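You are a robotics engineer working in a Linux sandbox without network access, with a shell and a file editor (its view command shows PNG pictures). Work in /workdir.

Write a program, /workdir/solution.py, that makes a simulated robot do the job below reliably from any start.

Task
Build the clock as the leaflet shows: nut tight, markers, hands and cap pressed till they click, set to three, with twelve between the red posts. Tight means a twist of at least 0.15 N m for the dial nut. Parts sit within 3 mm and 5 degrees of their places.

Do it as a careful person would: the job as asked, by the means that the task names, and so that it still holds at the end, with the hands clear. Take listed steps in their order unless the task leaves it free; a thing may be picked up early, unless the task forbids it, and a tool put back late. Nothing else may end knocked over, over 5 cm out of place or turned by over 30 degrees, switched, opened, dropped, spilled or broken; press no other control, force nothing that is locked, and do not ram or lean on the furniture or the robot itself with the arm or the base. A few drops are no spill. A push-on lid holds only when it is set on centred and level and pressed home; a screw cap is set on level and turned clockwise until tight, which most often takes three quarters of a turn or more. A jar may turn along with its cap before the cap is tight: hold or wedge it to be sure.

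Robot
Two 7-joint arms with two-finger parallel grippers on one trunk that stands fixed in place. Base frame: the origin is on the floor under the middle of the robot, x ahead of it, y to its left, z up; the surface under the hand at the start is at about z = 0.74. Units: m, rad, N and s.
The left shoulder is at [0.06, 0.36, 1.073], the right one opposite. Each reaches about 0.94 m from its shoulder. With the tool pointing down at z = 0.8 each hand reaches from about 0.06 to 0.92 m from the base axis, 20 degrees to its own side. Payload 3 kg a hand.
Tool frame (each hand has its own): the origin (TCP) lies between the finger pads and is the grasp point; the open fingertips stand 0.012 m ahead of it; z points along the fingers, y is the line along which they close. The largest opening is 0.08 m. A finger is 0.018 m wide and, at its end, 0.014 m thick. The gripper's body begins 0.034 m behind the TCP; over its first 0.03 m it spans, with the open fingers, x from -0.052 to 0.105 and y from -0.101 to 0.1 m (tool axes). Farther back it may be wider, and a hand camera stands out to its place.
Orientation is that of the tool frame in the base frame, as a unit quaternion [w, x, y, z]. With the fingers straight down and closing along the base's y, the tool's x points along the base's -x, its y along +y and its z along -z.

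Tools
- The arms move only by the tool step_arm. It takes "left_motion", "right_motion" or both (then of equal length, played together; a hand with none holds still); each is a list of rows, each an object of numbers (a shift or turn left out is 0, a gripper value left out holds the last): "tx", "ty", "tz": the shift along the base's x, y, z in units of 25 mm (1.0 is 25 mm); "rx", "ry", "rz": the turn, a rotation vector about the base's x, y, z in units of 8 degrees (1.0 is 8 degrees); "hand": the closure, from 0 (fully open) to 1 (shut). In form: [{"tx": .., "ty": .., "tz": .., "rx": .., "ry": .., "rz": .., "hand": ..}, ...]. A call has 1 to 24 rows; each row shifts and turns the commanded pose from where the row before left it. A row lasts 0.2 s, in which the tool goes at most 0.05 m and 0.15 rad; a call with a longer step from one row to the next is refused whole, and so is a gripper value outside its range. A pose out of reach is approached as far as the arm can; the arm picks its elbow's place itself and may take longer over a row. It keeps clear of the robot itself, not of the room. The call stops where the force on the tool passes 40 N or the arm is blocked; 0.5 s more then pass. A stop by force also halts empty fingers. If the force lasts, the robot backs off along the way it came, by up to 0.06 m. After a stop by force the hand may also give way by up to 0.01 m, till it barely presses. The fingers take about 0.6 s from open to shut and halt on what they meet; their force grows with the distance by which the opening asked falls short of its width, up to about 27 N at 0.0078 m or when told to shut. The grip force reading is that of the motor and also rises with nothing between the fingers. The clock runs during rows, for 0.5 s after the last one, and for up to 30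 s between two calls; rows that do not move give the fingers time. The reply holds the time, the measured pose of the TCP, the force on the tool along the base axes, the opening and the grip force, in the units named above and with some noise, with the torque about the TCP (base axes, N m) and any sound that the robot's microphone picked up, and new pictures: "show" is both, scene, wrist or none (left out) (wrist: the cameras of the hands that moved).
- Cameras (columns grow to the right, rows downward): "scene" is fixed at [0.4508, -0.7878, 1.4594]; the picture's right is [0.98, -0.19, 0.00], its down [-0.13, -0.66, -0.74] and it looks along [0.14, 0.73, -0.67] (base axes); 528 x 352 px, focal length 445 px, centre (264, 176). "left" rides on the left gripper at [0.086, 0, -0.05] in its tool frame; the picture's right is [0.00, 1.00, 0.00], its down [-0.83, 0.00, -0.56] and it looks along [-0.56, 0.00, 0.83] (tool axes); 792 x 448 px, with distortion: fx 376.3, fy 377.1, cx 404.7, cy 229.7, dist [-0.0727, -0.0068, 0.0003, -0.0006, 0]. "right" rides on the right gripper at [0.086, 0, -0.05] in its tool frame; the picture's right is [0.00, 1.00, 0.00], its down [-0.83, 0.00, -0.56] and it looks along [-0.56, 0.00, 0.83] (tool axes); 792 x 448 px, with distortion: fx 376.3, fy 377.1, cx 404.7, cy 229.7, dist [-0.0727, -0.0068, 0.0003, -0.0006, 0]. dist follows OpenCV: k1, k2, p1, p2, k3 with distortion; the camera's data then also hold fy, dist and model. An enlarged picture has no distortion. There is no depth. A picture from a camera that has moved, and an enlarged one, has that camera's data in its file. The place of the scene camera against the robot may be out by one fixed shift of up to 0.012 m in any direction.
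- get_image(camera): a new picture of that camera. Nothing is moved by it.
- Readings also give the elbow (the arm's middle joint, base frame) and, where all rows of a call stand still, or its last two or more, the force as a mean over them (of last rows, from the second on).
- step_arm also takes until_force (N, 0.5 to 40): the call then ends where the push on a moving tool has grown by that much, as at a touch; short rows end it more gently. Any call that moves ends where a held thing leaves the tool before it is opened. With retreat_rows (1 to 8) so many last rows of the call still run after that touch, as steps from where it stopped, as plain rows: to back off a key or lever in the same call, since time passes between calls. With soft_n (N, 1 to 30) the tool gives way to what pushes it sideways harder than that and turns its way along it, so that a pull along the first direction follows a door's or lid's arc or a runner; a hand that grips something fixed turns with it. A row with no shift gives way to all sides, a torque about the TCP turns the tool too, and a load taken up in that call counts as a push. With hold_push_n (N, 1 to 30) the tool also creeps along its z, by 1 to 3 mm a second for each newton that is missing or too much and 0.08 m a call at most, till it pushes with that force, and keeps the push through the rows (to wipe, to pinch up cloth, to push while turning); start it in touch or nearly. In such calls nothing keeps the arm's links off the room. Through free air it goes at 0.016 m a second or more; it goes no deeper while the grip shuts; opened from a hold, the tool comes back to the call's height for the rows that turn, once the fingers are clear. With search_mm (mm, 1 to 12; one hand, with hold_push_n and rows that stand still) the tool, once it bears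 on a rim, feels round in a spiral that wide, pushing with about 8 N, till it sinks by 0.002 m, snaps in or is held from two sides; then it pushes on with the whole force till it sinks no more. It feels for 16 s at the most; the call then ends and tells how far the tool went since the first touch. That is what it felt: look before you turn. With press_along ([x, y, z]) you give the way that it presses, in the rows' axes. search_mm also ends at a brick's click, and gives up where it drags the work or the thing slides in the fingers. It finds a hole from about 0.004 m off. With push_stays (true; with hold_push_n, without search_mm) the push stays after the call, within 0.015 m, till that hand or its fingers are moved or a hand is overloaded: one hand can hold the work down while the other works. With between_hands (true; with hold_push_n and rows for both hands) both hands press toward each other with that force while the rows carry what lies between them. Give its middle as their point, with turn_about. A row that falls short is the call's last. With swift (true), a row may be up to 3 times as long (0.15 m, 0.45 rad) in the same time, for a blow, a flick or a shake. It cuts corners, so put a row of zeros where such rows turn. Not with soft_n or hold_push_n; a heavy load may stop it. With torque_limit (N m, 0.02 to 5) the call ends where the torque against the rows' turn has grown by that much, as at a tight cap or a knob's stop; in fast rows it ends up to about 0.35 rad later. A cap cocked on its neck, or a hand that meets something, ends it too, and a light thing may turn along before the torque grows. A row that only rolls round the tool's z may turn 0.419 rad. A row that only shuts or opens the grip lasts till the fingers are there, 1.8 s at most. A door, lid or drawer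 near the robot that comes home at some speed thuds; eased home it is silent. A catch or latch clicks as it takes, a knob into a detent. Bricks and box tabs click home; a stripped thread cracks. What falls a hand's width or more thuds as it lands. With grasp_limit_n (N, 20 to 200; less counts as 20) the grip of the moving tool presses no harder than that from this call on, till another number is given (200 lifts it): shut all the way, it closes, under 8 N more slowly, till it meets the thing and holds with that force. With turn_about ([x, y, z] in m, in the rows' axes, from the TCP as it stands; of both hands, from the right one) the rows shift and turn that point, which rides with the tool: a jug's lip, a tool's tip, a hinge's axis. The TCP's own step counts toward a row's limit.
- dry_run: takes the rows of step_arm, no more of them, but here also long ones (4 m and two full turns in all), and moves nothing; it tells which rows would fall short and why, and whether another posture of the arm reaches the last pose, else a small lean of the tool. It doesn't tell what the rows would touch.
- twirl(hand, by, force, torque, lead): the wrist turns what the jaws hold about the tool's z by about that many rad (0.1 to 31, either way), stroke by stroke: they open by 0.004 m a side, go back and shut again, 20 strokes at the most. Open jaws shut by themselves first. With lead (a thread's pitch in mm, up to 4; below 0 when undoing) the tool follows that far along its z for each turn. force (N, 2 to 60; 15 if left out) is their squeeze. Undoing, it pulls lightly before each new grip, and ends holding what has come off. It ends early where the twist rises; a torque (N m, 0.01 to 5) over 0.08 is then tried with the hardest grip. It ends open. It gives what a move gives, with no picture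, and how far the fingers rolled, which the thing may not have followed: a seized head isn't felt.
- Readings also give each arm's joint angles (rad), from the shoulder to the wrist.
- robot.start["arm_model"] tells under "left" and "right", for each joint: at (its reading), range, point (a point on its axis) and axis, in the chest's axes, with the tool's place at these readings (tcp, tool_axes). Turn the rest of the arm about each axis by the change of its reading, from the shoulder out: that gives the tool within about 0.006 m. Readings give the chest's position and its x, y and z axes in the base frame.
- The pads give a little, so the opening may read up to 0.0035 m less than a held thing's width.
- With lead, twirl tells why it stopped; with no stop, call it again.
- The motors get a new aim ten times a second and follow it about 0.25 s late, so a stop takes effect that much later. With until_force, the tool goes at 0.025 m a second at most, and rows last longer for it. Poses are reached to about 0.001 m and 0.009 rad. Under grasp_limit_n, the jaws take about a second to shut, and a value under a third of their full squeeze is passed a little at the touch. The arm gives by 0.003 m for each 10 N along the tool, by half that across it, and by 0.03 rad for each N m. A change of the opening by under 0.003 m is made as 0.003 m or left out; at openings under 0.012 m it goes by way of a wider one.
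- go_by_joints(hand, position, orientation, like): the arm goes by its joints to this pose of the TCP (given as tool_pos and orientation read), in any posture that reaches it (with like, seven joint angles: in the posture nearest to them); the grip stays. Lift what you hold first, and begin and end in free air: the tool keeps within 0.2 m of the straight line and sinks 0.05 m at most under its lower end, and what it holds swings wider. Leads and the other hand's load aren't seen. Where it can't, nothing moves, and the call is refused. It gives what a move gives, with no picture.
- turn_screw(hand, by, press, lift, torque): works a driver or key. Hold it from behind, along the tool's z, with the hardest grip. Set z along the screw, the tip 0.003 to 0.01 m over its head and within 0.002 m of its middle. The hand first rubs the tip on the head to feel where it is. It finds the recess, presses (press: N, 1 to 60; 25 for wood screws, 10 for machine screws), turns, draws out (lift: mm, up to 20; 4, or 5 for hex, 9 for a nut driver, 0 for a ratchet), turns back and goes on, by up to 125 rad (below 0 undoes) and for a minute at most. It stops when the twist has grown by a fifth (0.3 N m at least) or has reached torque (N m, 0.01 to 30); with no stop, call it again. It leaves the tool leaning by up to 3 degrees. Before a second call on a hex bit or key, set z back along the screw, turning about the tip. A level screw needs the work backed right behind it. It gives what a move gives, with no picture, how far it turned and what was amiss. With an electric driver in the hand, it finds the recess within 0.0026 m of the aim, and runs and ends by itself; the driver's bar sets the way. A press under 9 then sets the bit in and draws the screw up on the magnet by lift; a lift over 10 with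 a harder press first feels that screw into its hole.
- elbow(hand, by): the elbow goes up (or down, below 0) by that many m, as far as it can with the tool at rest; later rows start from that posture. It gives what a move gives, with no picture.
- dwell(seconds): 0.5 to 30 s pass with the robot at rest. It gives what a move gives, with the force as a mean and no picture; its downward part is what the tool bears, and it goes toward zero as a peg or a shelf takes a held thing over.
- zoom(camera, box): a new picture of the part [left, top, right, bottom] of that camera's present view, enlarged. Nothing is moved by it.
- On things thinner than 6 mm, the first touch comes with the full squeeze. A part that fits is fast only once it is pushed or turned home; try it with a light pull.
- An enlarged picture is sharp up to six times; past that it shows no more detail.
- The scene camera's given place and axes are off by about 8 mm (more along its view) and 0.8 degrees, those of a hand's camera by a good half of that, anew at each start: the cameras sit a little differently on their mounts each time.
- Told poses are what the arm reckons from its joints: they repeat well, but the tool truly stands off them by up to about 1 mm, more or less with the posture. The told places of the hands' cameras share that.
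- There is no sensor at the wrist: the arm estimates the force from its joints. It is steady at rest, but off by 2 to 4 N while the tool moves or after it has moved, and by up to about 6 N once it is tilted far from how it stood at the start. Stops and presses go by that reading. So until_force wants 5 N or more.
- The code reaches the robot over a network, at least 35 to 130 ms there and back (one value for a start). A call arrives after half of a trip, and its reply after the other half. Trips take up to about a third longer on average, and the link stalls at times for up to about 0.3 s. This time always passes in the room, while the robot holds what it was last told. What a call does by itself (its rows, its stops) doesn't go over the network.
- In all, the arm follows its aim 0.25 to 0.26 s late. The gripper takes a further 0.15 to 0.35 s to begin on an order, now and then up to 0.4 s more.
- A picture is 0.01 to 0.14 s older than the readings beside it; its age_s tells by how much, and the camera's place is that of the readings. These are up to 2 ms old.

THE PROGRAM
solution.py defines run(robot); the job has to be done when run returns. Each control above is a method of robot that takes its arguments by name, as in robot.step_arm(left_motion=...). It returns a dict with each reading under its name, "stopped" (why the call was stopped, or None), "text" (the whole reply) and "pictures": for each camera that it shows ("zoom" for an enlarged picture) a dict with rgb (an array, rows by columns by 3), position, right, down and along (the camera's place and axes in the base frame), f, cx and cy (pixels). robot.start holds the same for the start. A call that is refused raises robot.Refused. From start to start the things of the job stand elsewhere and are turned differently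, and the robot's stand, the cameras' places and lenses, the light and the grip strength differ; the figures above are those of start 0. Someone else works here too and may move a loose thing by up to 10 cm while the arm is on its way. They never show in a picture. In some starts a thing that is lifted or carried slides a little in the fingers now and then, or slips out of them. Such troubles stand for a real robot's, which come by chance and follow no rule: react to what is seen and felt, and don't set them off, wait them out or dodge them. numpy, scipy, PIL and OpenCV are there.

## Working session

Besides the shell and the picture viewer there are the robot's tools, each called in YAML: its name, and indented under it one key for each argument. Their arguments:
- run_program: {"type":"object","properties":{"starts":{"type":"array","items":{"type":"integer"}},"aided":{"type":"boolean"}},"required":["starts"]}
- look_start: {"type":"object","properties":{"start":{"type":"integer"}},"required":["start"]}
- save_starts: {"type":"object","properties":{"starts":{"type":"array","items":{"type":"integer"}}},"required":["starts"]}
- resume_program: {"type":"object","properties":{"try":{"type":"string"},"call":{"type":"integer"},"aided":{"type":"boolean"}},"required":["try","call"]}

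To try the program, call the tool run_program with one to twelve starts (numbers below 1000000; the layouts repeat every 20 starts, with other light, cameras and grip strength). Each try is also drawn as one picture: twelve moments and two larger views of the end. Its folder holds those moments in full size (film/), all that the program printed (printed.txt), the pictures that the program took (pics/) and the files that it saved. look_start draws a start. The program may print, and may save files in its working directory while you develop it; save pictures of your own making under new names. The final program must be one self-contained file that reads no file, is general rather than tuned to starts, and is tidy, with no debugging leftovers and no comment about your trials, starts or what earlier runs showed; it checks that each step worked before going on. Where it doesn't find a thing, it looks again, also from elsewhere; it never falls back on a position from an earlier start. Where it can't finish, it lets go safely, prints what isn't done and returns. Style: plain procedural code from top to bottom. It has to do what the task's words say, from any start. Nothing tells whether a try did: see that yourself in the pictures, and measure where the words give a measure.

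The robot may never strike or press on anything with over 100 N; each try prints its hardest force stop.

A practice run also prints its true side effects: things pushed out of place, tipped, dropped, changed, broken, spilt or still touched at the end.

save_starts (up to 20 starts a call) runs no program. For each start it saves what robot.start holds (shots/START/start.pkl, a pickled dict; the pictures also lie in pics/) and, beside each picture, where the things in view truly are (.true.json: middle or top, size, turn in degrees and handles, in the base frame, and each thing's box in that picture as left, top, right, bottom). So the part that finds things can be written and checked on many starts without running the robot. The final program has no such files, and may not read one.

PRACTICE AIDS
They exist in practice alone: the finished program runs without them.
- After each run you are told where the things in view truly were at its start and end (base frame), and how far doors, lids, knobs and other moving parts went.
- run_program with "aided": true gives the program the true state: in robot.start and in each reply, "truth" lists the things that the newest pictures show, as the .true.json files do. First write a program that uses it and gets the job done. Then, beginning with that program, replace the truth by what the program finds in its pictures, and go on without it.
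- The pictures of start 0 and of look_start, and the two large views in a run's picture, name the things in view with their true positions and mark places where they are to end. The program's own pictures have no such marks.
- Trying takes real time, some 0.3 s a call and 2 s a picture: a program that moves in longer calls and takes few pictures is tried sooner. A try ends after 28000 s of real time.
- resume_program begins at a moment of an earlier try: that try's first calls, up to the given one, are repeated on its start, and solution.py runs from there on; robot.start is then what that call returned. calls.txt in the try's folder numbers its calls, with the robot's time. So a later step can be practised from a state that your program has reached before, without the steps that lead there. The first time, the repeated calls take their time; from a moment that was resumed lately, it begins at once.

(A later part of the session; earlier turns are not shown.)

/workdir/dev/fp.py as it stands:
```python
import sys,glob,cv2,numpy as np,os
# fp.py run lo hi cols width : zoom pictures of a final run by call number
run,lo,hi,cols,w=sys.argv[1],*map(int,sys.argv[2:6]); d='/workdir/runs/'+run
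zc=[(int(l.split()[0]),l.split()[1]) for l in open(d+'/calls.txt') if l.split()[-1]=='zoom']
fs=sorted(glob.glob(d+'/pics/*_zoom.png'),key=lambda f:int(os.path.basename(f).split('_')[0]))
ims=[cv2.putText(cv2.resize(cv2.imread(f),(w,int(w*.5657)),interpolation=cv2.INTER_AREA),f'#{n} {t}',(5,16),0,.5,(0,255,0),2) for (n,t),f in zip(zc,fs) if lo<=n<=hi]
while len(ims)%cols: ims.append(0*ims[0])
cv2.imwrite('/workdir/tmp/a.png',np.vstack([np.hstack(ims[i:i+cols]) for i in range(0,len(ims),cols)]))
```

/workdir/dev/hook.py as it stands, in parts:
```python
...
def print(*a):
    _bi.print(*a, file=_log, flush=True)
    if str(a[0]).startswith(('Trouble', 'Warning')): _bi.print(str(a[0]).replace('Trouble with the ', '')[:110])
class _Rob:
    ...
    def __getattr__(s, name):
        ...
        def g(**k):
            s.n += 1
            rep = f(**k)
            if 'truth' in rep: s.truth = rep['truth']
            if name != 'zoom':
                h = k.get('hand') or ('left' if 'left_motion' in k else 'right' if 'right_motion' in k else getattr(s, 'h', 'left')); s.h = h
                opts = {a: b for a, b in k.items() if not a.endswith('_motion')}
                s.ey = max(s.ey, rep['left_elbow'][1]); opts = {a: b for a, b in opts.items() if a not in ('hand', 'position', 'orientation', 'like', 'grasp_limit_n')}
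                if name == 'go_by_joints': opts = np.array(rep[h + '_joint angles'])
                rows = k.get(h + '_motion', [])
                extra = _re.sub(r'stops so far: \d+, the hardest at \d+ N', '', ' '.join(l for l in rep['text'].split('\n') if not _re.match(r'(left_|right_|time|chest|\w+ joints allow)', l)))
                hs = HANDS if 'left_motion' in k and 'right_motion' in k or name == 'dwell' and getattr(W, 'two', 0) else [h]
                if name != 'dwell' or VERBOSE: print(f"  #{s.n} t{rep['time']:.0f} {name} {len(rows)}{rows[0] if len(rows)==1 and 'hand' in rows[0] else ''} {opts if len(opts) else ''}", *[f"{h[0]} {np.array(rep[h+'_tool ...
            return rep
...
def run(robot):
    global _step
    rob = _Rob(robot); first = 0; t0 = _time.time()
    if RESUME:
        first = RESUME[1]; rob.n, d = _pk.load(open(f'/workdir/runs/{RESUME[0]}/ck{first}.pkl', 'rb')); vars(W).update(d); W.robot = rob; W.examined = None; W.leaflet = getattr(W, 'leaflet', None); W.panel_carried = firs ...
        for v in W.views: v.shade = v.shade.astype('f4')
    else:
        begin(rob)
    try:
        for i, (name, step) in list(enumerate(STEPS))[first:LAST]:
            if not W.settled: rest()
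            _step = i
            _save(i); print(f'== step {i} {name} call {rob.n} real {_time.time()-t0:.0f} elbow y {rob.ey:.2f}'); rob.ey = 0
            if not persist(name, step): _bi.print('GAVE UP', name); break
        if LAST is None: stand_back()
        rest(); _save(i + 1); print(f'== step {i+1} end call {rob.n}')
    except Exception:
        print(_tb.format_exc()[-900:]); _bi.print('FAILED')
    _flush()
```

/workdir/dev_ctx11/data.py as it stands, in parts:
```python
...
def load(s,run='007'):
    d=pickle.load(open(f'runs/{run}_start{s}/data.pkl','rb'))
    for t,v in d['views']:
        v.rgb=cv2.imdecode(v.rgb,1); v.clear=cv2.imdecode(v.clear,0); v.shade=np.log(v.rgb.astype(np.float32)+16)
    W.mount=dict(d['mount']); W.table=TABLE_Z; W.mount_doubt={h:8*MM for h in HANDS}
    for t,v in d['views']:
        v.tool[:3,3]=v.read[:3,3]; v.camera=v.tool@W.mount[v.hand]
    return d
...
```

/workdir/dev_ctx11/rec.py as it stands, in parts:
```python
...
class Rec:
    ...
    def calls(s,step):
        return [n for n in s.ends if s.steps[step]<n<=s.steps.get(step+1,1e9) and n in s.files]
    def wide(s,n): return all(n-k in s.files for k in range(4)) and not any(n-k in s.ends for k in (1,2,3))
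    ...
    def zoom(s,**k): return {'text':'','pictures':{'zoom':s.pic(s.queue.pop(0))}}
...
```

View /workdir/tmp/a.png

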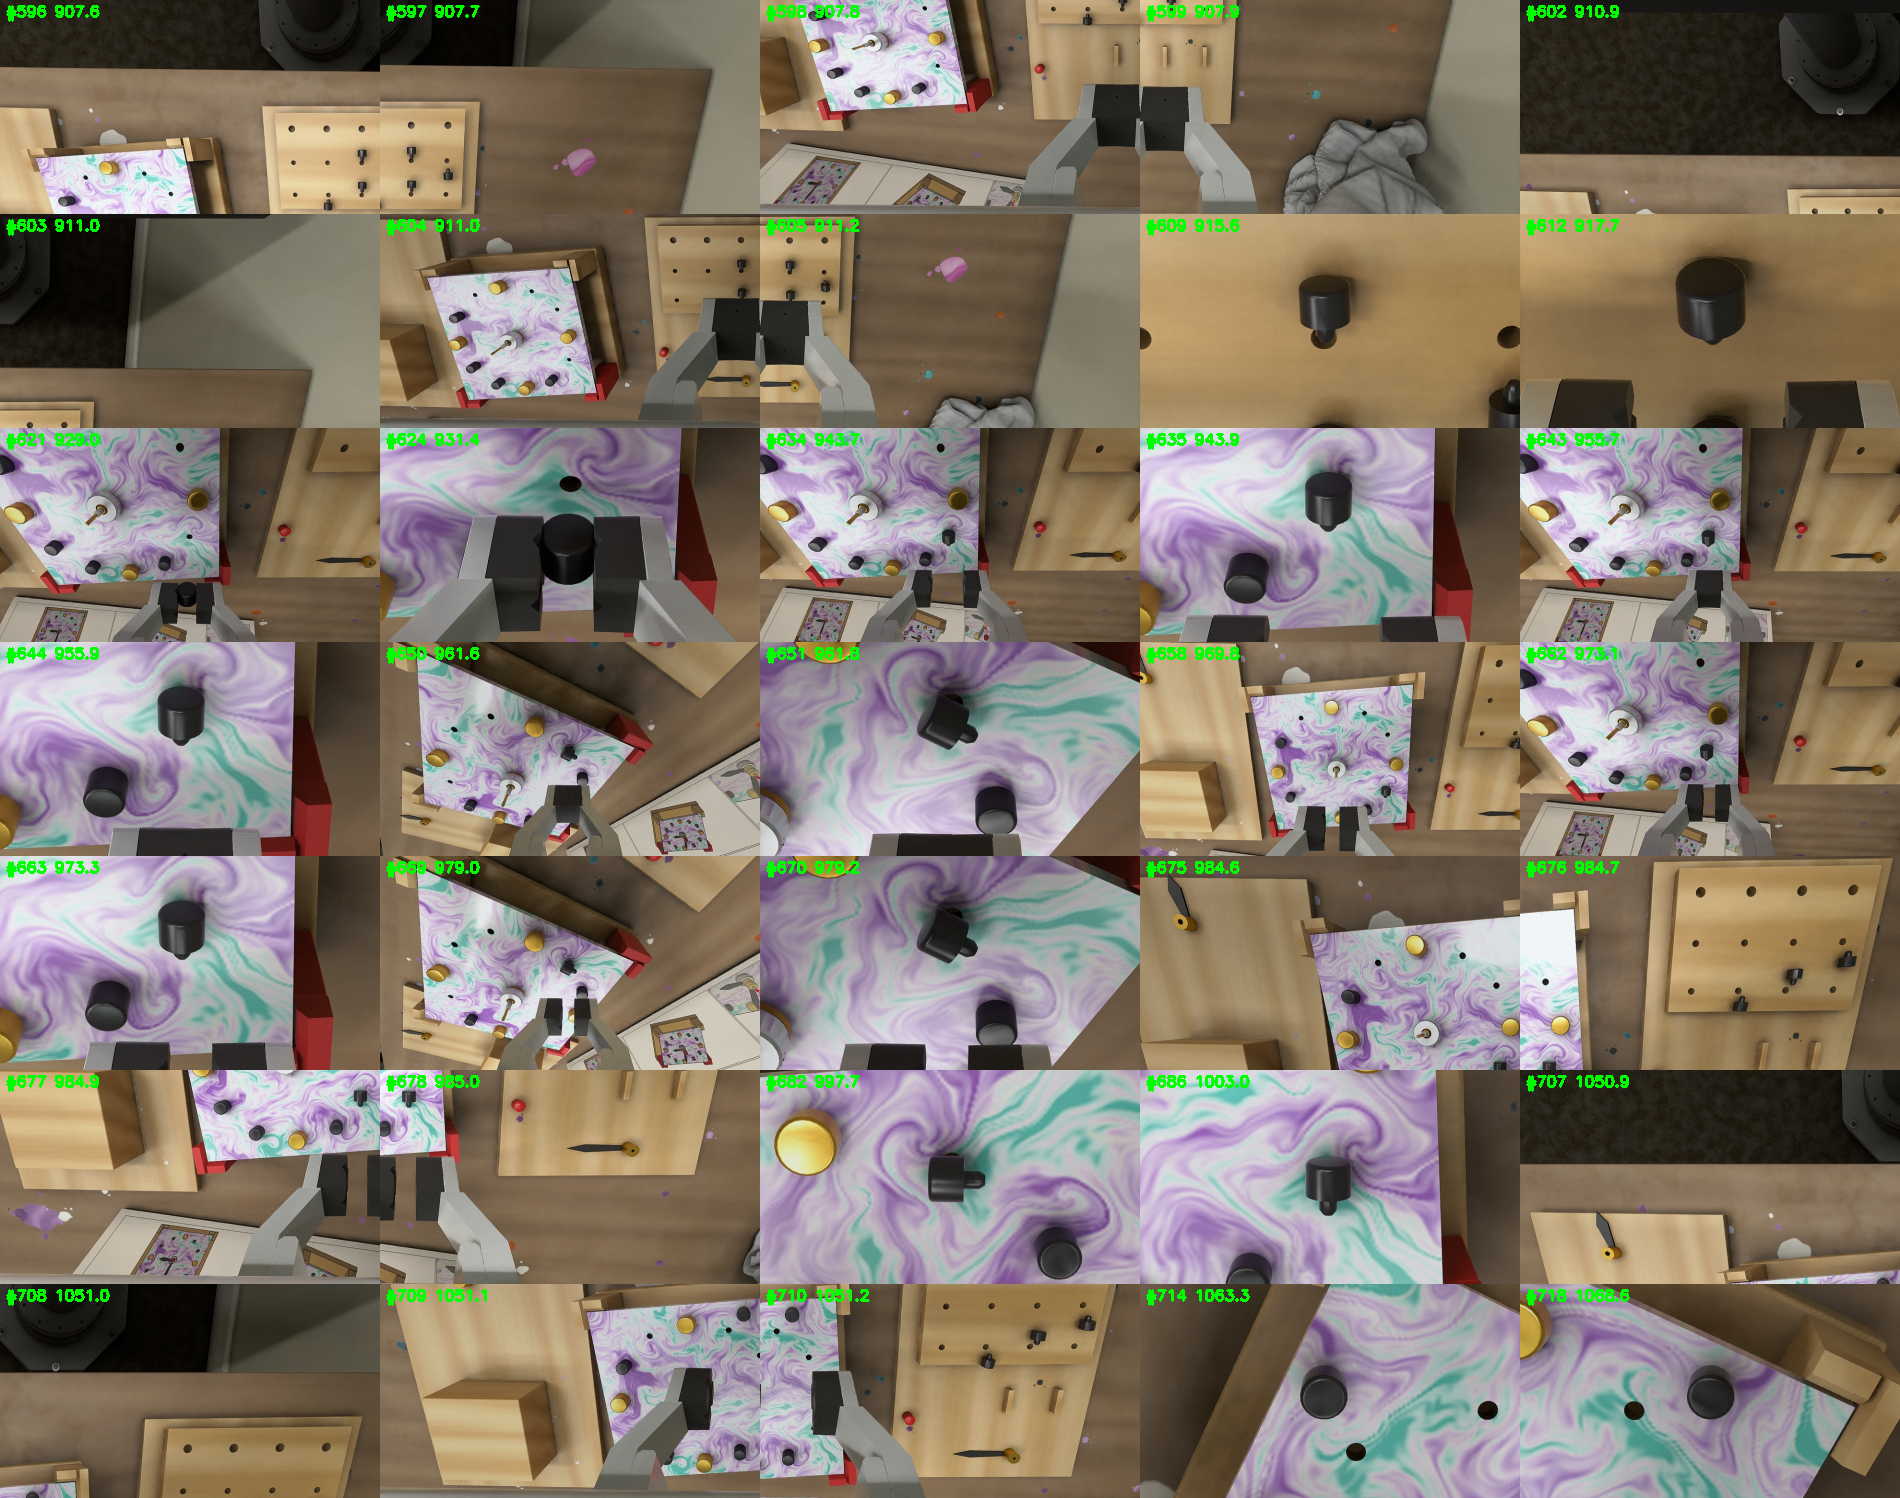

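```bash
cd /workdir; cat > dev/wide.py <<'E'
import sys,glob,cv2,numpy as np,os,json
# wide.py run x y z half cols width [lo hi]: crops about a world point from all zoom pictures of a final run
run=sys.argv[1]; P=np.array(list(map(float,sys.argv[2:5]))); half=float(sys.argv[5]); cols,w=int(sys.argv[6]),int(sys.argv[7]); d='/workdir/runs/'+run
lo,hi=(int(sys.argv[8]),int(sys.argv[9])) if len(sys.argv)>8 else (0,9999)
zc=[(int(l.split()[0]),l.split()[1]) for l in open(d+'/calls.txt') if l.split()[-1]=='zoom']
fs=sorted(glob.glob(d+'/pics/*_zoom.png'),key=lambda f:int(os.path.basename(f).split('_')[0]))
ims=[]
for (n,t),f in zip(zc,fs):
    if not lo<=n<=hi: continue
    c=json.load(open(f[:-4]+'.json')); R=np.array([c['right'],c['down'],c['along']]); q=R@(P-np.array(c['position']))
    if q[2]<0.03: continue
    u=c['f']*q[:2]/q[2]+[c['cx'],c['cy']]; im=cv2.imread(f)
    if not(0<u[0]<im.shape[1] and 0<u[1]<im.shape[0]): continue
    s=w/2/(c['f']*half/q[2]); M=np.array([[s,0,w/2-s*u[0]],[0,s,w/2-s*u[1]]])
    ims.append(cv2.putText(cv2.warpAffine(im,M,(w,w)),f'#{n} {t}',(5,16),0,.5,(0,255,0),2))
while len(ims)%cols: ims.append(0*ims[0])
print(len(ims))
cv2.imwrite('/workdir/tmp/a.png',np.vstack([np.hstack(ims[i:i+cols]) for i in range(0,len(ims),cols)]))
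E
ls runs/068_start207/pics | head -5; python3 dev/wide.py 068_start207 0.52 0.16 0.76 0.1 8 230 0 620
```

```text
000_left.json
000_left.png
000_right.json
000_right.png
000_scene.json
40
```

View /workdir/tmp/a.png

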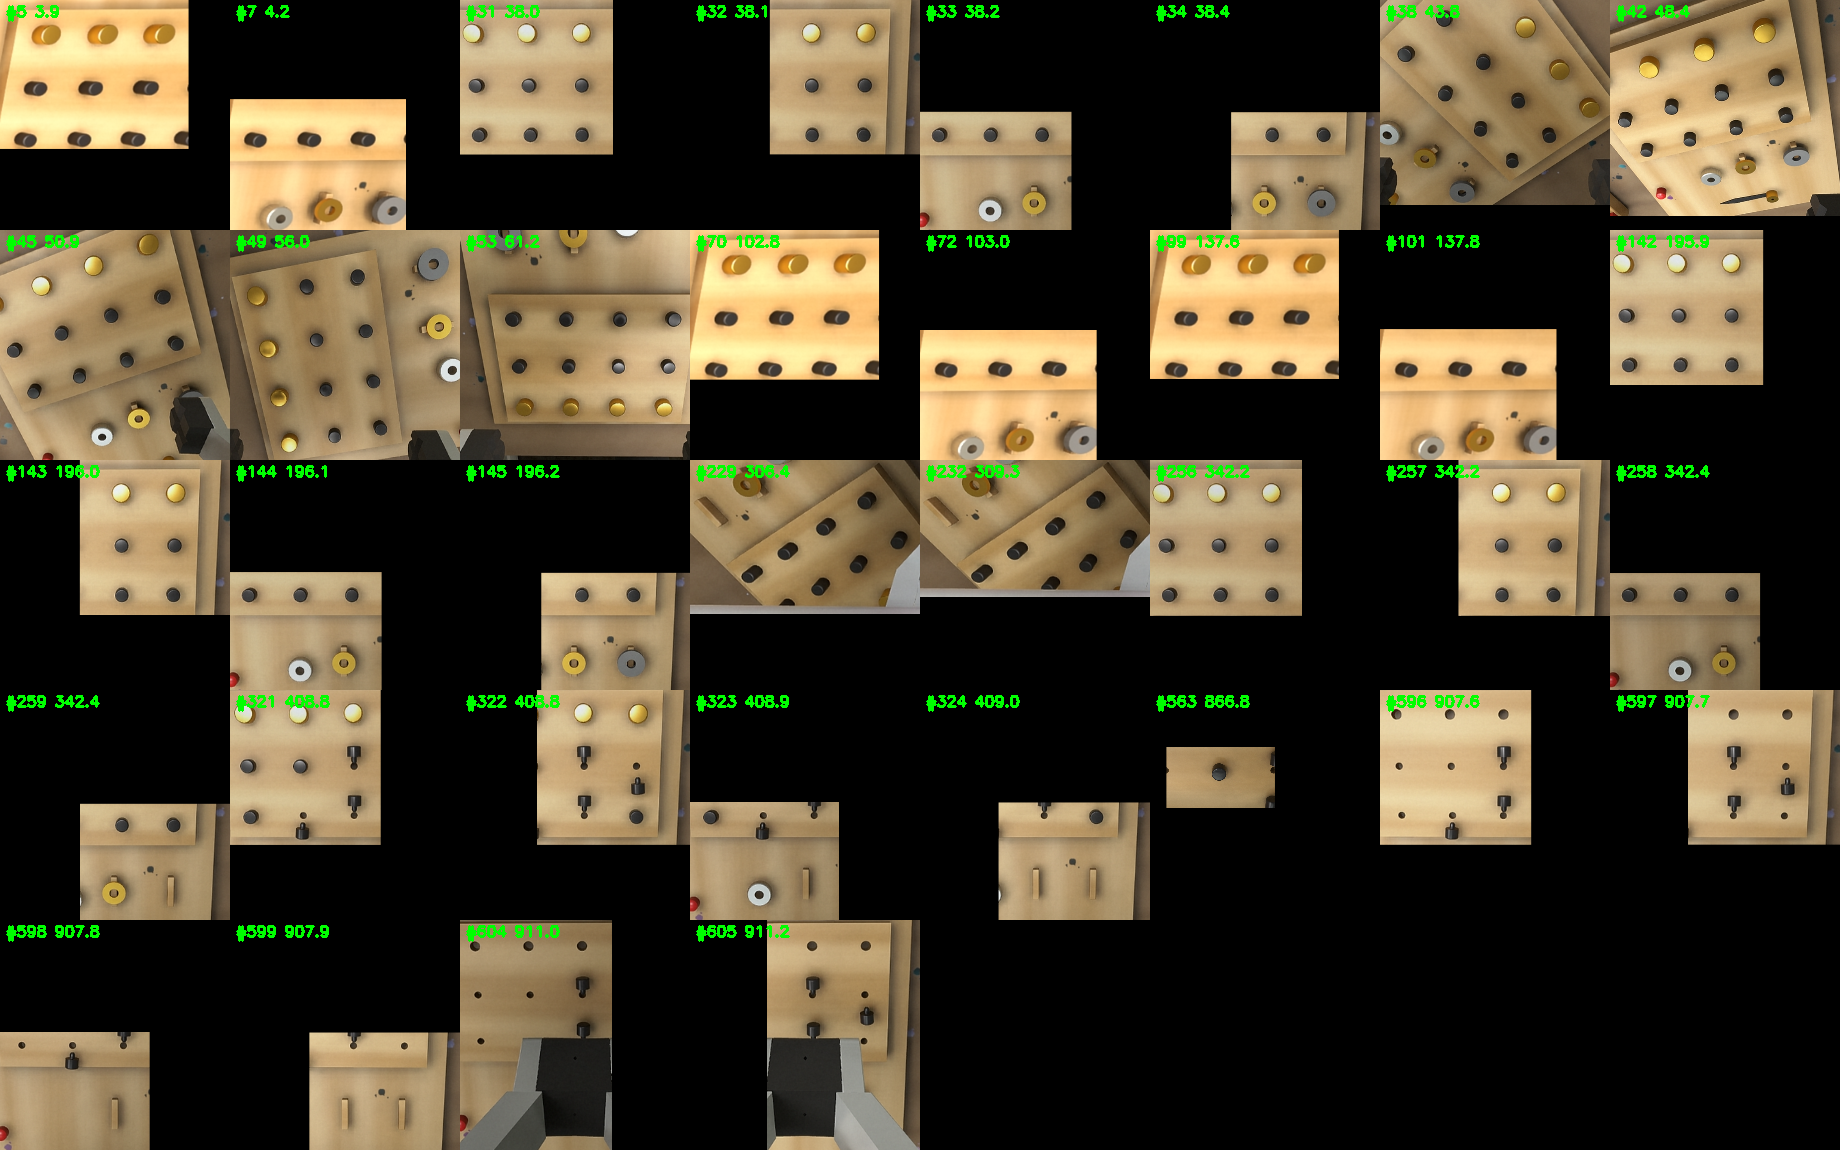

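```bash
cd /workdir; awk '$1>=240 && $1<=325' runs/068_start207/calls.txt | awk '{printf "%s:%s(%s) ", $1, substr($4,1,2), $2}' | fold -w 220; python3 dev/fp.py 068_start207 238 320 5 380; ls runs/068_start207/film
```

```text
240:dw(317.5) 241:zo(317.6) 242:st(318.7) 243:dw(319.8) 244:zo(319.8) 245:st(321.8) 246:st(323.5) 247:go(328.3) 248:go(330.7) 249:st(332.2) 250:go(335.3) 251:dw(336.4) 252:zo(336.4) 253:st(339.1) 254:st(341.1) 255:dw(342
.1) 256:zo(342.2) 257:zo(342.2) 258:zo(342.4) 259:zo(342.4) 260:st(344.0) 261:st(345.7) 262:dw(346.7) 263:zo(346.8) 264:st(348.0) 265:dw(349.0) 266:zo(349.1) 267:st(349.9) 268:st(351.5) 269:dw(352.6) 270:st(353.7) 271:st
(354.9) 272:st(357.0) 273:dw(358.1) 274:zo(358.1) 275:st(359.2) 276:st(360.0) 277:dw(361.0) 278:zo(361.1) 279:zo(361.2) 280:st(362.0) 281:st(362.8) 282:go(365.1) 283:st(365.8) 284:dw(366.9) 285:zo(366.9) 286:zo(367.1) 28
7:st(368.1) 288:st(368.9) 289:st(371.1) 290:dw(372.1) 291:zo(372.2) 292:st(373.4) 293:dw(374.4) 294:zo(374.4) 295:st(375.2) 296:st(376.8) 297:st(377.9) 298:st(379.1) 299:st(380.4) 300:st(384.1) 301:st(385.1) 302:dw(386.1
) 303:zo(386.1) 304:zo(386.3) 305:st(388.5) 306:dw(389.5) 307:zo(389.6) 308:st(390.4) 309:st(395.4) 310:st(396.8) 311:st(400.2) 312:st(401.5) 313:st(402.5) 314:st(403.2) 315:dw(404.3) 316:zo(404.3) 317:zo(404.5) 318:st(4
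05.3) 319:st(407.6) 320:dw(408.7) 321:zo(408.8) 322:zo(408.8) 323:zo(408.9) 324:zo(409.0) 325:st(410.9) 00_0s.png
01_38s.png
02_76s.png
03_137s.png
04_192s.png
05_268s.png
06_368s.png
07_643s.png
08_837s.png
09_1032s.png
10_1208s.png
11_1365s.png
```

View /workdir/tmp/a.png

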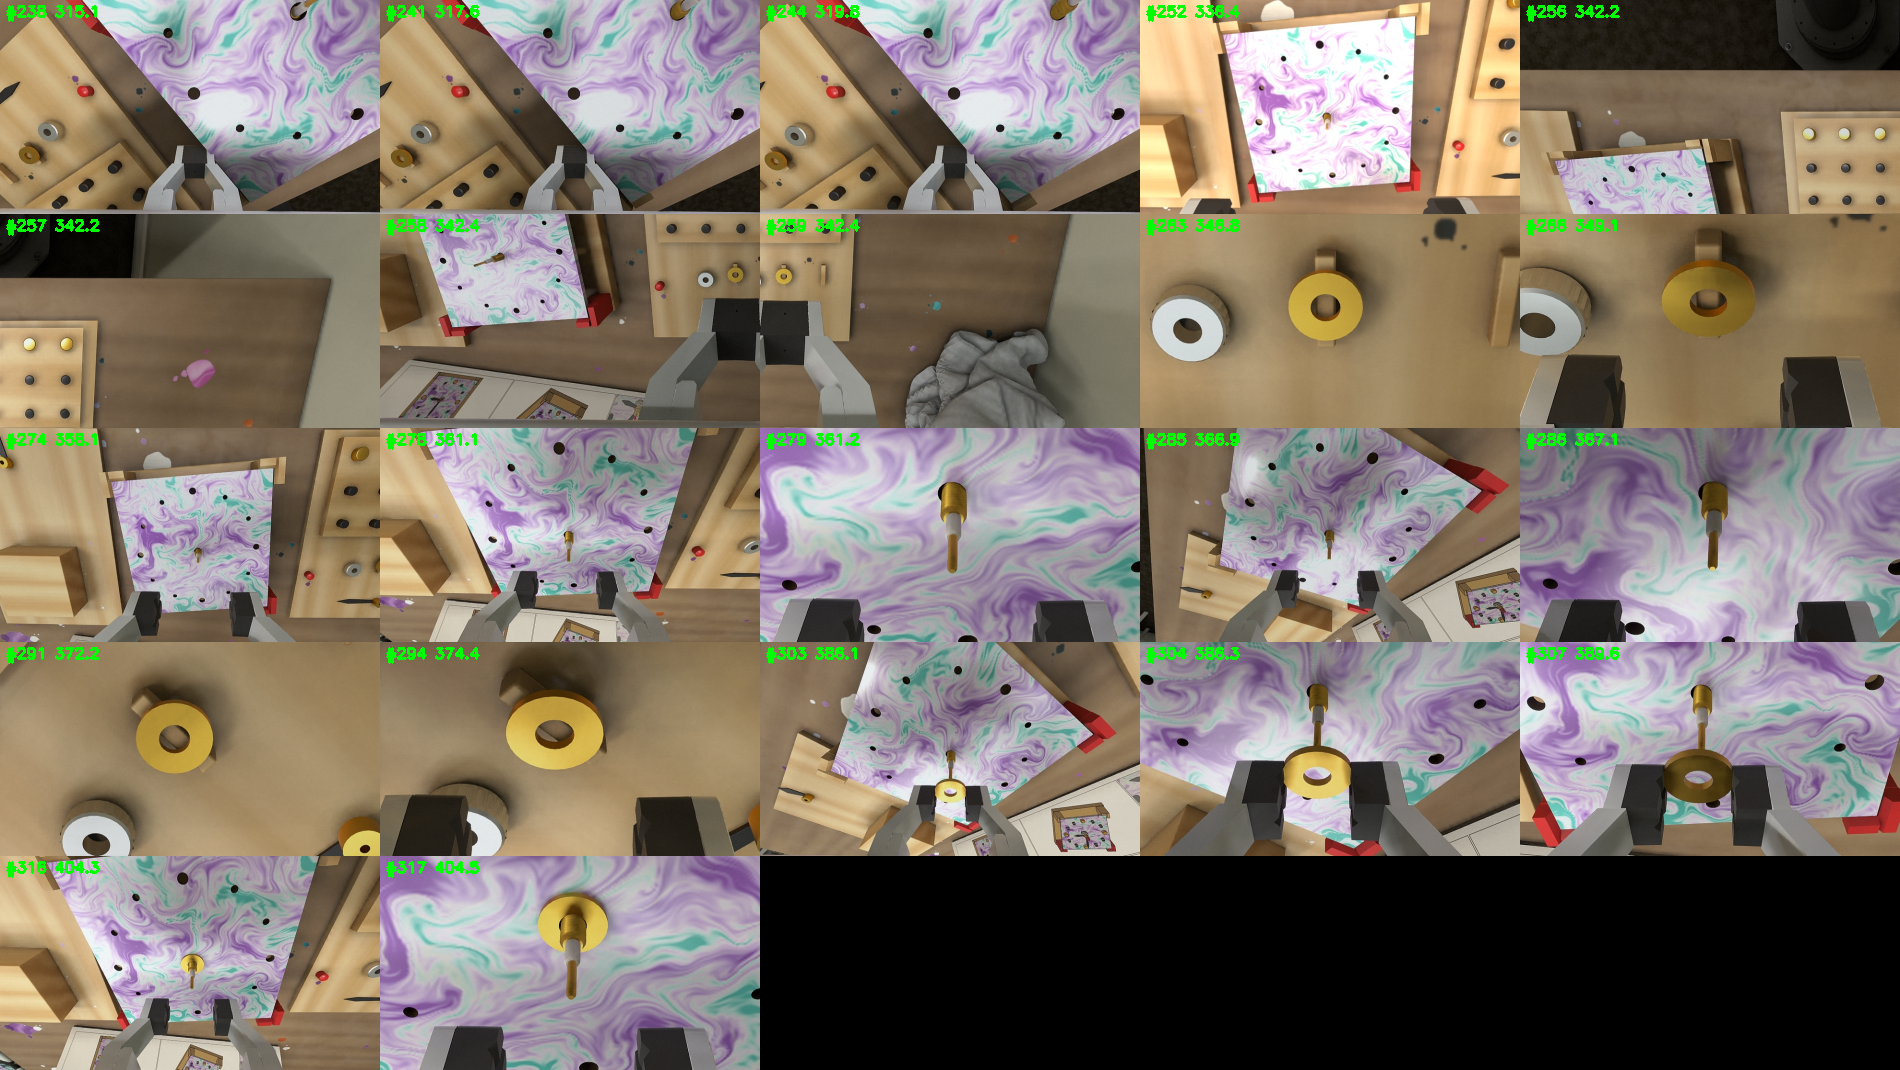

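```bash
cd /workdir; cp solution.py tmp/final_v2.py; cat > solution.py <<'E'
def run(robot):
    print(robot.start["text"][:1200])
    robot.get_image(camera="scene")
    robot.zoom(camera="scene", box=[90, 70, 270, 190])
E
```

```text
(no output)
```

resume_program:
  try: "068_start207"
  call: 296

```text
start 207: the program ran to its end; ended at 377 s after 2 calls; force stops 0; side effects: none; picture: runs/069_start207/film.png
truly, at the start (base frame, m): clock cradle middle [0.57, -0.125, 0.772], turned -85.0 degrees; clock movement middle [0.432, -0.5, 0.77], turned -105.0 degrees; rubber washer middle [0.608, 0.214, 0.758], turned -90.0 degrees; poured panel middle [0.632, -0.362, 0.792], turned -91.0 degrees; brass washer middle [0.608, 0.16, 0.757], turned -90.0 degrees; dial nut middle [0.616, 0.118, 0.753], turned 17.0 degrees; large marker middle [0.453, 0.213, 0.761], turned -90.0 degrees; small marker middle [0.497, 0.213, 0.761], turned -90.0 degrees; small marker middle [0.497, 0.167, 0.761], turned -90.0 degrees; large marker middle [0.453, 0.167, 0.761], turned -90.0 degrees; small marker middle [0.497, 0.121, 0.761], turned -90.0 degrees; small marker middle [0.497, 0.075, 0.761], turned -90.0 degrees; large marker middle [0.453, 0.121, 0.761], turned -90.0 degrees; small marker middle [0.541, 0.213, 0.761], turned -90.0 degrees; small marker middle [0.541, 0.167, 0.761], turned -90.0 degrees; large marker middle [0.453, 0.075, 0.761], turned -90.0 degrees
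truly, at the end (base frame, m): clock cradle middle [0.57, -0.125, 0.772], turned -85.0 degrees; clock movement middle [0.58, -0.124, 0.804], turned -85.0 degrees; rubber washer middle [0.57, -0.126, 0.792], turned -90.0 degrees; poured panel middle [0.569, -0.126, 0.797], turned -85.0 degrees; brass washer middle [0.608, 0.16, 0.757], turned -90.0 degrees; dial nut middle [0.616, 0.116, 0.753], turned 17.0 degrees; large marker middle [0.453, 0.213, 0.761], turned -90.0 degrees; small marker middle [0.497, 0.213, 0.761], turned -90.0 degrees; small marker middle [0.497, 0.167, 0.761], turned -90.0 degrees; large marker middle [0.453, 0.167, 0.761], turned -90.0 degrees; small marker middle [0.497, 0.121, 0.761], turned -90.0 degrees; small marker middle [0.497, 0.075, 0.761], turned -90.0 degrees; large marker middle [0.453, 0.121, 0.761], turned -90.0 degrees; small marker middle [0.541, 0.213, 0.761], turned -90.0 degrees; small marker middle [0.541, 0.167, 0.761], turned -90.0 degrees; large marker middle [0.453, 0.075, 0.761], turned -90.0 degrees
time: 376.8
left_tool_pos: [0.6085, 0.1587, 0.7672]
left_orientation: [0.001, 0.383, 0.924, 0.002]
left_contact_force: [0.8, 0.8, 1.4]
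left_wrist_torque: [-0.34, 0.03, -0.13]
left_grip_width: 0.0319
left_grasp_force: 0.0
left_joint angles: [0.431, 0.625, -0.073, 2.056, 0.089, 0.463, -0.494]
left_elbow: [0.291, 0.2599, 1.281]
right_tool_pos: [0.3599, -0.4394, 1.0506]
right_orientation: [0.0, 0.0, 1.0, -0.001]
right_contact_force: [2.3, 1.2, -0.8]
right_wrist_torque: [-0.1, 0.21, 0.01]
right_grip_width: 0.0796
right_grasp_force: 0.0
right_joint angles: [0.003, -0.778, -0.251, 2.798, -0.197, 1.115, -0.089]
right_elbow: [-0.105, -0.381, 1.3539]
left joints allow a turn about the tool's z of: [3.84, -3.142]
chest position: [0.0, 0.0001, 1.0729]
chest axes: [[1.0, 0.0, 0.0], [0.0, 1.0, 0.0], [0.0, 0.0, 1.0]]
```

resume_program:
  try: "068_start207"
  call: 300

```text
start 207: the program ran to its end; ended at 384 s after 2 calls; force stops 0; side effects: ck washer is still touched; picture: runs/070_start207/film.png
truly, at the start (base frame, m): clock cradle middle [0.57, -0.125, 0.772], turned -85.0 degrees; clock movement middle [0.432, -0.5, 0.77], turned -105.0 degrees; rubber washer middle [0.608, 0.214, 0.758], turned -90.0 degrees; poured panel middle [0.632, -0.362, 0.792], turned -91.0 degrees; brass washer middle [0.608, 0.16, 0.757], turned -90.0 degrees; dial nut middle [0.616, 0.118, 0.753], turned 17.0 degrees; large marker middle [0.453, 0.213, 0.761], turned -90.0 degrees; small marker middle [0.497, 0.213, 0.761], turned -90.0 degrees; small marker middle [0.497, 0.167, 0.761], turned -90.0 degrees; large marker middle [0.453, 0.167, 0.761], turned -90.0 degrees; small marker middle [0.497, 0.121, 0.761], turned -90.0 degrees; small marker middle [0.497, 0.075, 0.761], turned -90.0 degrees; large marker middle [0.453, 0.121, 0.761], turned -90.0 degrees; small marker middle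 [0.541, 0.213, 0.761], turned -90.0 degrees; small marker middle [0.541, 0.167, 0.761], turned -90.0 degrees; large marker middle [0.453, 0.075, 0.761], turned -90.0 degrees
truly, at the end (base frame, m): clock cradle middle [0.57, -0.125, 0.772], turned -85.0 degrees; clock movement middle [0.58, -0.124, 0.804], turned -85.0 degrees; poured panel middle [0.569, -0.126, 0.797], turned -85.0 degrees; brass washer middle [0.568, -0.123, 0.869], turned -91.0 degrees; dial nut middle [0.61, 0.118, 0.753], turned 17.0 degrees; large marker middle [0.445, 0.214, 0.761], turned -89.0 degrees; small marker middle [0.505, 0.216, 0.765], turned -86.0 degrees; small marker middle [0.479, 0.169, 0.765], turned -89.0 degrees; large marker middle [0.445, 0.168, 0.761], turned -89.0 degrees; small marker middle [0.489, 0.122, 0.761], turned -77.0 degrees; small marker middle [0.49, 0.077, 0.761], turned -84.0 degrees; large marker middle [0.446, 0.122, 0.761], turned -89.0 degrees; small marker middle [0.533, 0.215, 0.761], turned -81.0 degrees; small marker middle [0.521, 0.169, 0.765], turned -90.0 degrees; large marker middle [0.446, 0.076, 0.761], turned -89.0 degrees; small marker middle [0.546, 0.123, 0.765], turned -94.0 degrees
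time: 384.1
left_tool_pos: [0.5704, -0.1252, 0.8795]
left_orientation: [0.002, 0.421, 0.907, 0.001]
left_contact_force: [1.1, 1.3, 0.1]
left_wrist_torque: [-0.31, 0.16, -0.3]
left_grip_width: 0.0208
left_grasp_force: 30.1
left_joint angles: [0.761, 0.691, -0.002, 1.559, -0.002, 0.887, -0.108]
left_elbow: [0.252, 0.1769, 1.264]
right_tool_pos: [0.3598, -0.4396, 1.0505]
right_orientation: [0.0, 0.0, 1.0, -0.001]
right_contact_force: [2.9, 0.7, 0.2]
right_wrist_torque: [-0.01, 0.12, -0.07]
right_grip_width: 0.0796
right_grasp_force: 0.0
right_joint angles: [0.003, -0.778, -0.251, 2.798, -0.199, 1.115, -0.089]
right_elbow: [-0.105, -0.381, 1.3539]
left joints allow a turn about the tool's z of: [3.84, -2.618]
chest position: [0.0, -0.0001, 1.0729]
chest axes: [[1.0, 0.0, 0.0], [0.0, 1.0, 0.0002], [0.0, -0.0002, 1.0]]
```

resume_program:
  try: "068_start207"
  call: 269

```text
start 207: the program ran to its end; ended at 353 s after 2 calls; force stops 0; side effects: ck nut is still touched; picture: runs/071_start207/film.png
truly, at the start (base frame, m): clock cradle middle [0.57, -0.125, 0.772], turned -85.0 degrees; clock movement middle [0.432, -0.5, 0.77], turned -105.0 degrees; rubber washer middle [0.608, 0.214, 0.758], turned -90.0 degrees; poured panel middle [0.632, -0.362, 0.792], turned -91.0 degrees; brass washer middle [0.608, 0.16, 0.757], turned -90.0 degrees; dial nut middle [0.616, 0.118, 0.753], turned 17.0 degrees; large marker middle [0.453, 0.213, 0.761], turned -90.0 degrees; small marker middle [0.497, 0.213, 0.761], turned -90.0 degrees; small marker middle [0.497, 0.167, 0.761], turned -90.0 degrees; large marker middle [0.453, 0.167, 0.761], turned -90.0 degrees; small marker middle [0.497, 0.121, 0.761], turned -90.0 degrees; small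 marker middle [0.497, 0.075, 0.761], turned -90.0 degrees; large marker middle [0.453, 0.121, 0.761], turned -90.0 degrees; small marker middle [0.541, 0.213, 0.761], turned -90.0 degrees; small marker middle [0.541, 0.167, 0.761], turned -90.0 degrees; large marker middle [0.453, 0.075, 0.761], turned -90.0 degrees
truly, at the end (base frame, m): clock cradle middle [0.57, -0.125, 0.772], turned -85.0 degrees; clock movement middle [0.58, -0.124, 0.804], turned -85.0 degrees; rubber washer middle [0.57, -0.126, 0.792], turned -90.0 degrees; poured panel middle [0.569, -0.126, 0.797], turned -85.0 degrees; brass washer middle [0.608, 0.16, 0.757], turned -90.0 degrees; dial nut middle [0.617, 0.117, 0.753], turned 17.0 degrees; large marker middle [0.453, 0.213, 0.761], turned -90.0 degrees; small marker middle [0.497, 0.213, 0.761], turned -90.0 degrees; small marker middle [0.497, 0.167, 0.761], turned -90.0 degrees; large marker middle [0.453, 0.167, 0.761], turned -90.0 degrees; small marker middle [0.497, 0.121, 0.761], turned -90.0 degrees; small marker middle [0.497, 0.075, 0.761], turned -90.0 degrees; large marker middle [0.453, 0.121, 0.761], turned -90.0 degrees; small marker middle [0.541, 0.213, 0.761], turned -90.0 degrees; small marker middle [0.541, 0.167, 0.761], turned -90.0 degrees; large marker middle [0.453, 0.075, 0.761], turned -90.0 degrees
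time: 352.6
left_tool_pos: [0.6098, 0.1588, 0.7707]
left_orientation: [-0.002, -0.001, 1.0, 0.0]
left_contact_force: [0.6, -0.9, 2.8]
left_mean force: [0.63, -0.85, 2.88]
left_wrist_torque: [-0.18, 0.04, 0.08]
left_grip_width: 0.0319
left_grasp_force: 0.1
left_joint angles: [0.227, 0.623, 0.115, 2.051, -0.141, 0.478, 0.449]
left_elbow: [0.3021, 0.2941, 1.2822]
right_tool_pos: [0.3598, -0.4394, 1.0503]
right_orientation: [0.0, 0.0, 1.0, -0.001]
right_contact_force: [1.7, 1.9, 0.0]
right_mean force: [1.66, 1.86, -0.03]
right_wrist_torque: [-0.14, 0.07, -0.02]
right_grip_width: 0.0796
right_grasp_force: 0.1
right_joint angles: [0.003, -0.778, -0.251, 2.798, -0.197, 1.115, -0.089]
right_elbow: [-0.105, -0.381, 1.3541]
chest position: [0.0, 0.0001, 1.0729]
chest axes: [[1.0, 0.0, 0.0], [0.0, 1.0, 0.0], [0.0, 0.0, 1.0]]
```

```bash
cd /workdir; cat > solution.py <<'E'
def run(robot):
    print(" ".join(l for l in robot.start["text"].split("\n") if l.startswith(("left_t", "left_c", "left_g", "left_w")) or ":" not in l[:22]))
    robot.get_image(camera="left")
E
sed -n 1,140p dev/p1_base.py
```

```text
"""Builds the clock in the leaflet's order: movement, rubber washer, panel, brass washer, nut, markers, hands, cap."""
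from functools import partial
from itertools import dropwhile, islice, permutations
from types import SimpleNamespace

import cv2
import numpy as np
from scipy.ndimage import gaussian_filter1d, maximum_filter
from scipy.optimize import least_squares
from scipy.spatial.transform import Rotation

MM = 0.001
DEG = np.pi / 180
UP = np.array([0.0, 0.0, 1.0])
HANDS = ("left", "right")

# The robot. A tool pose is (x, y, z, yaw, lean about x, lean about y); yaw 0 has the camera toward the robot.
SIDE = {"left": 1, "right": -1}
TOOL_DOWN = np.diag([-1.0, 1.0, -1.0])
FULL_OPENING, LEAST_OPENING = 80 * MM, 0.6 * MM  # under the least, nothing is between the jaws
FINGERTIP = 12 * MM
HAND_POINTS = MM * np.array(  # in the tool's frame: its body, the box on its back, the camera and the wrist
    [(x, y, -34) for x in (-20, 0, 20) for y in np.linspace(-101, 101, 15)]
    + [(x, y, z) for x in (-52, -36) for y in (-30, 0, 30) for z in (-45, -65, -85)]
    + [(x, y, -46) for x in (72, 88, 105) for y in (-14, 14)]
    + [(x, y, z) for x in (-50, 50) for y in (-40, 0, 40) for z in (-105, -135, -165)])
TABLE_Z = 0.74
WORK_AREA = ((0.2, -0.75), (0.95, 0.6))  # the corners of the area in which things are looked for

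# The kit. Heights are above the table unless a name says otherwise.
BOARD = 9 * MM
CASE_HALF, CASE_HEIGHT = 27.5 * MM, 16.5 * MM
SHAFT = ((4 * MM, 36.8 * MM), (2.35 * MM, 46 * MM), (1.35 * MM, 60 * MM))  # radius, top above the case's foot
HANGER = (46.5 * MM, 8.5 * MM, 2 * MM)  # reach from the shaft, half width, height above the case's foot
POCKET_FLOOR, POCKET_TOP, SEAT, GUIDE_TOP = 34.5 * MM, 39.6 * MM, 54 * MM, 63.5 * MM
POST, BASE_HALF, BASE_TOP = (74.2 * MM, 101 * MM), 102.5 * MM, 20 * MM
PANEL_HALF, PANEL_THICKNESS, PANEL_ON_BLOCK = 90 * MM, 6 * MM, 55 * MM
HOLE_CIRCLE = 73 * MM
CLOCK_STEPS = MM * np.array([(103, 64), (82, 70), (67, 86), (14, 100)])  # half widths and heights that enclose the clock
NUT_PITCH, NUT_TWIST = 1 * MM, 0.24  # the twist in N m, with a margin over the 0.15 asked for
HOLE_RADIUS = {"large marker": 3.85 * MM, "small marker": 2.62 * MM, "shaft": 4.5 * MM}
SEATS = {"rubber washer": CASE_HEIGHT, "brass washer": 26.3 * MM, "dial nut": 28.3 * MM,  # above the case's foot
         "hour hand": 39.6 * MM, "minute hand": 48.2 * MM, "cap": 56.2 * MM}
HOURS = {"hour hand": 3, "minute hand": 12}
UNDER = {"hour hand": "dial nut", "minute hand": "hour hand", "cap": "minute hand"}


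def round_part(radius, height, top, grip, tint, bore=0.0, bevel=0.0, dome=0.0, pin=(0, 0), blade=()):
    """Sizes in millimetres. top is the height of its top where it is laid out, grip how far the fingertips reach below that."""
    return SimpleNamespace(radius=radius * MM, height=height * MM, top=top * MM, grip=grip * MM, tint=tint,
                           bore=bore * MM, bevel=bevel * MM, dome=dome * MM, pin_radius=pin[0] * MM,
                           pin=pin[1] * MM, blade=np.array(blade) * MM)


PARTS = {
    "rubber washer": round_part(13, 4, 20, 4.5, "dark", bore=4.4),
    "brass washer": round_part(11, 2, 18, 3.2, "gold", bore=4.4),
    "dial nut": round_part(11.4, 9, 18, 7.8, "grey", bore=4.3, bevel=0.75),
    "large marker": round_part(8, 9, 28, 7.8, "gold", bevel=0.8, pin=(3.7, 5)),
    "small marker": round_part(6, 9, 28, 7.8, "dark", bevel=0.8, pin=(2.45, 5)),
    "hour hand": round_part(7, 8, 17, 6.8, "gold", bore=2.6, blade=((12, 3.8), (32.2, 6.5), (45.3, 0.3))),
    "minute hand": round_part(7, 8, 17, 6.8, "gold", bore=1.6, blade=((12, 3), (46, 4.5), (64.8, 0.3))),
    "cap": round_part(6, 9, 18, 7.5, "red", dome=3),
}

W = SimpleNamespace()  # the robot and what is known so far


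class Trouble(Exception):
    """A step did not go as planned."""


# ---------------------------------------------------------------- frames

def frame(position=(0, 0, 0), rotation=np.eye(3)):
    result = np.eye(4)
    result[:3, :3], result[:3, 3] = rotation, position
    return result


def turn(vector):
    return Rotation.from_rotvec(vector).as_matrix()


def turn_vector(rotation):
    return Rotation.from_matrix(rotation).as_rotvec()


def upright(position, yaw=0.0):
    return frame(position, turn(yaw * UP))


def nudge(x):
    """The frame for three shifts and a rotation vector."""
    return frame(x[:3], turn(x[3:6]))


def place(pose, points):
    return np.asarray(points, float) @ pose[:3, :3].T + pose[:3, 3]


def inverse(pose):
    return np.linalg.inv(pose)


def heading(angle):
    return np.stack([np.cos(angle), np.sin(angle), np.zeros_like(angle)], -1)


def bearing(vector):
    return np.arctan2(vector[1], vector[0])


def lean_of(pose):
    return np.arccos(np.clip(pose[2, 2], -1, 1))


def tipped(pose, vector, pivot):
    """A pose turned by a rotation vector about one of its own points."""
    point = place(pose, pivot)
    return frame(point, turn(vector)) @ frame(-point) @ pose


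def wrap(angle, period=2 * np.pi):
    return (angle + period / 2) % period - period / 2


def unit(vectors):
    return vectors / np.linalg.norm(vectors, axis=-1, keepdims=True)


def apart(a, b):
    """Level distance between two points."""
    return float(np.hypot(a[0] - b[0], a[1] - b[1]))


def tool_frame(pose):
    return frame(pose[:3], turn([pose[4], pose[5], 0]) @ turn(pose[3] * UP) @ TOOL_DOWN)
```

resume_program:
  try: "068_start207"
  call: 297

```text
start 207: the program ran to its end; ended at 378 s after 1 calls; force stops 0; side effects: ck washer is still touched; picture: runs/072_start207/film.png
truly, at the start (base frame, m): clock cradle middle [0.57, -0.125, 0.772], turned -85.0 degrees; clock movement middle [0.432, -0.5, 0.77], turned -105.0 degrees; rubber washer middle [0.608, 0.214, 0.758], turned -90.0 degrees; poured panel middle [0.632, -0.362, 0.792], turned -91.0 degrees; brass washer middle [0.608, 0.16, 0.757], turned -90.0 degrees; dial nut middle [0.616, 0.118, 0.753], turned 17.0 degrees; large marker middle [0.453, 0.213, 0.761], turned -90.0 degrees; small marker middle [0.497, 0.213, 0.761], turned -90.0 degrees; small marker middle [0.497, 0.167, 0.761], turned -90.0 degrees; large marker middle [0.453, 0.167, 0.761], turned -90.0 degrees; small marker middle [0.497, 0.121, 0.761], turned -90.0 degrees; small marker middle [0.497, 0.075, 0.761], turned -90.0 degrees; large marker middle [0.453, 0.121, 0.761], turned -90.0 degrees; small marker middle [0.541, 0.213, 0.761], turned -90.0 degrees; small marker middle [0.541, 0.167, 0.761], turned -90.0 degrees; large marker middle [0.453, 0.075, 0.761], turned -90.0 degrees
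truly, at the end (base frame, m): clock cradle middle [0.57, -0.125, 0.772], turned -85.0 degrees; clock movement middle [0.58, -0.124, 0.804], turned -85.0 degrees; poured panel middle [0.569, -0.126, 0.797], turned -85.0 degrees; brass washer middle [0.606, 0.161, 0.757], turned -86.0 degrees; dial nut middle [0.61, 0.118, 0.753], turned 17.0 degrees; large marker middle [0.445, 0.214, 0.761], turned -89.0 degrees; small marker middle [0.505, 0.216, 0.765], turned -86.0 degrees; small marker middle [0.481, 0.169, 0.765], turned -89.0 degrees; large marker middle [0.445, 0.168, 0.761], turned -89.0 degrees; small marker middle [0.489, 0.122, 0.761], turned -77.0 degrees; small marker middle [0.49, 0.077, 0.761], turned -84.0 degrees; large marker middle [0.446, 0.122, 0.761], turned -89.0 degrees; small marker middle [0.533, 0.215, 0.761], turned -81.0 degrees; small marker middle [0.521, 0.169, 0.765], turned -90.0 degrees; large marker middle [0.446, 0.076, 0.761], turned -89.0 degrees; small marker middle [0.546, 0.123, 0.765], turned -94.0 degrees
left_tool_pos: [0.6085, 0.1588, 0.7674] left_contact_force: [-0.3, 0.6, 1.5] left_wrist_torque: [-0.24, -0.05, -0.03] left_grip_width: 0.0208 left_grasp_force: 30.0 left joints allow a turn about the tool's z of: [3.84, -3.142]
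```

resume_program:
  try: "068_start207"
  call: 298

```text
start 207: the program ran to its end; ended at 379 s after 1 calls; force stops 0; side effects: ck washer is still touched; picture: runs/073_start207/film.png
truly, at the start (base frame, m): clock cradle middle [0.57, -0.125, 0.772], turned -85.0 degrees; clock movement middle [0.432, -0.5, 0.77], turned -105.0 degrees; rubber washer middle [0.608, 0.214, 0.758], turned -90.0 degrees; poured panel middle [0.632, -0.362, 0.792], turned -91.0 degrees; brass washer middle [0.608, 0.16, 0.757], turned -90.0 degrees; dial nut middle [0.616, 0.118, 0.753], turned 17.0 degrees; large marker middle [0.453, 0.213, 0.761], turned -90.0 degrees; small marker middle [0.497, 0.213, 0.761], turned -90.0 degrees; small marker middle [0.497, 0.167, 0.761], turned -90.0 degrees; large marker middle [0.453, 0.167, 0.761], turned -90.0 degrees; small marker middle [0.497, 0.121, 0.761], turned -90.0 degrees; small marker middle [0.497, 0.075, 0.761], turned -90.0 degrees; large marker middle [0.453, 0.121, 0.761], turned -90.0 degrees; small marker middle [0.541, 0.213, 0.761], turned -90.0 degrees; small marker middle [0.541, 0.167, 0.761], turned -90.0 degrees; large marker middle [0.453, 0.075, 0.761], turned -90.0 degrees
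truly, at the end (base frame, m): clock cradle middle [0.57, -0.125, 0.772], turned -85.0 degrees; clock movement middle [0.58, -0.124, 0.804], turned -85.0 degrees; poured panel middle [0.569, -0.126, 0.797], turned -85.0 degrees; brass washer middle [0.605, 0.161, 0.767], turned -86.0 degrees; dial nut middle [0.61, 0.118, 0.753], turned 17.0 degrees; large marker middle [0.445, 0.214, 0.761], turned -89.0 degrees; small marker middle [0.505, 0.216, 0.765], turned -86.0 degrees; small marker middle [0.479, 0.169, 0.765], turned -89.0 degrees; large marker middle [0.445, 0.168, 0.761], turned -89.0 degrees; small marker middle [0.489, 0.122, 0.761], turned -77.0 degrees; small marker middle [0.49, 0.077, 0.761], turned -84.0 degrees; large marker middle [0.446, 0.122, 0.761], turned -89.0 degrees; small marker middle [0.533, 0.215, 0.761], turned -81.0 degrees; small marker middle [0.521, 0.169, 0.765], turned -90.0 degrees; large marker middle [0.446, 0.076, 0.761], turned -89.0 degrees; small marker middle [0.546, 0.123, 0.765], turned -94.0 degrees
left_tool_pos: [0.6081, 0.1589, 0.7773] left_contact_force: [0.8, 1.0, -1.4] left_wrist_torque: [-0.34, 0.24, -0.09] left_grip_width: 0.0208 left_grasp_force: 30.1 left joints allow a turn about the tool's z of: [3.84, -3.142]
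```

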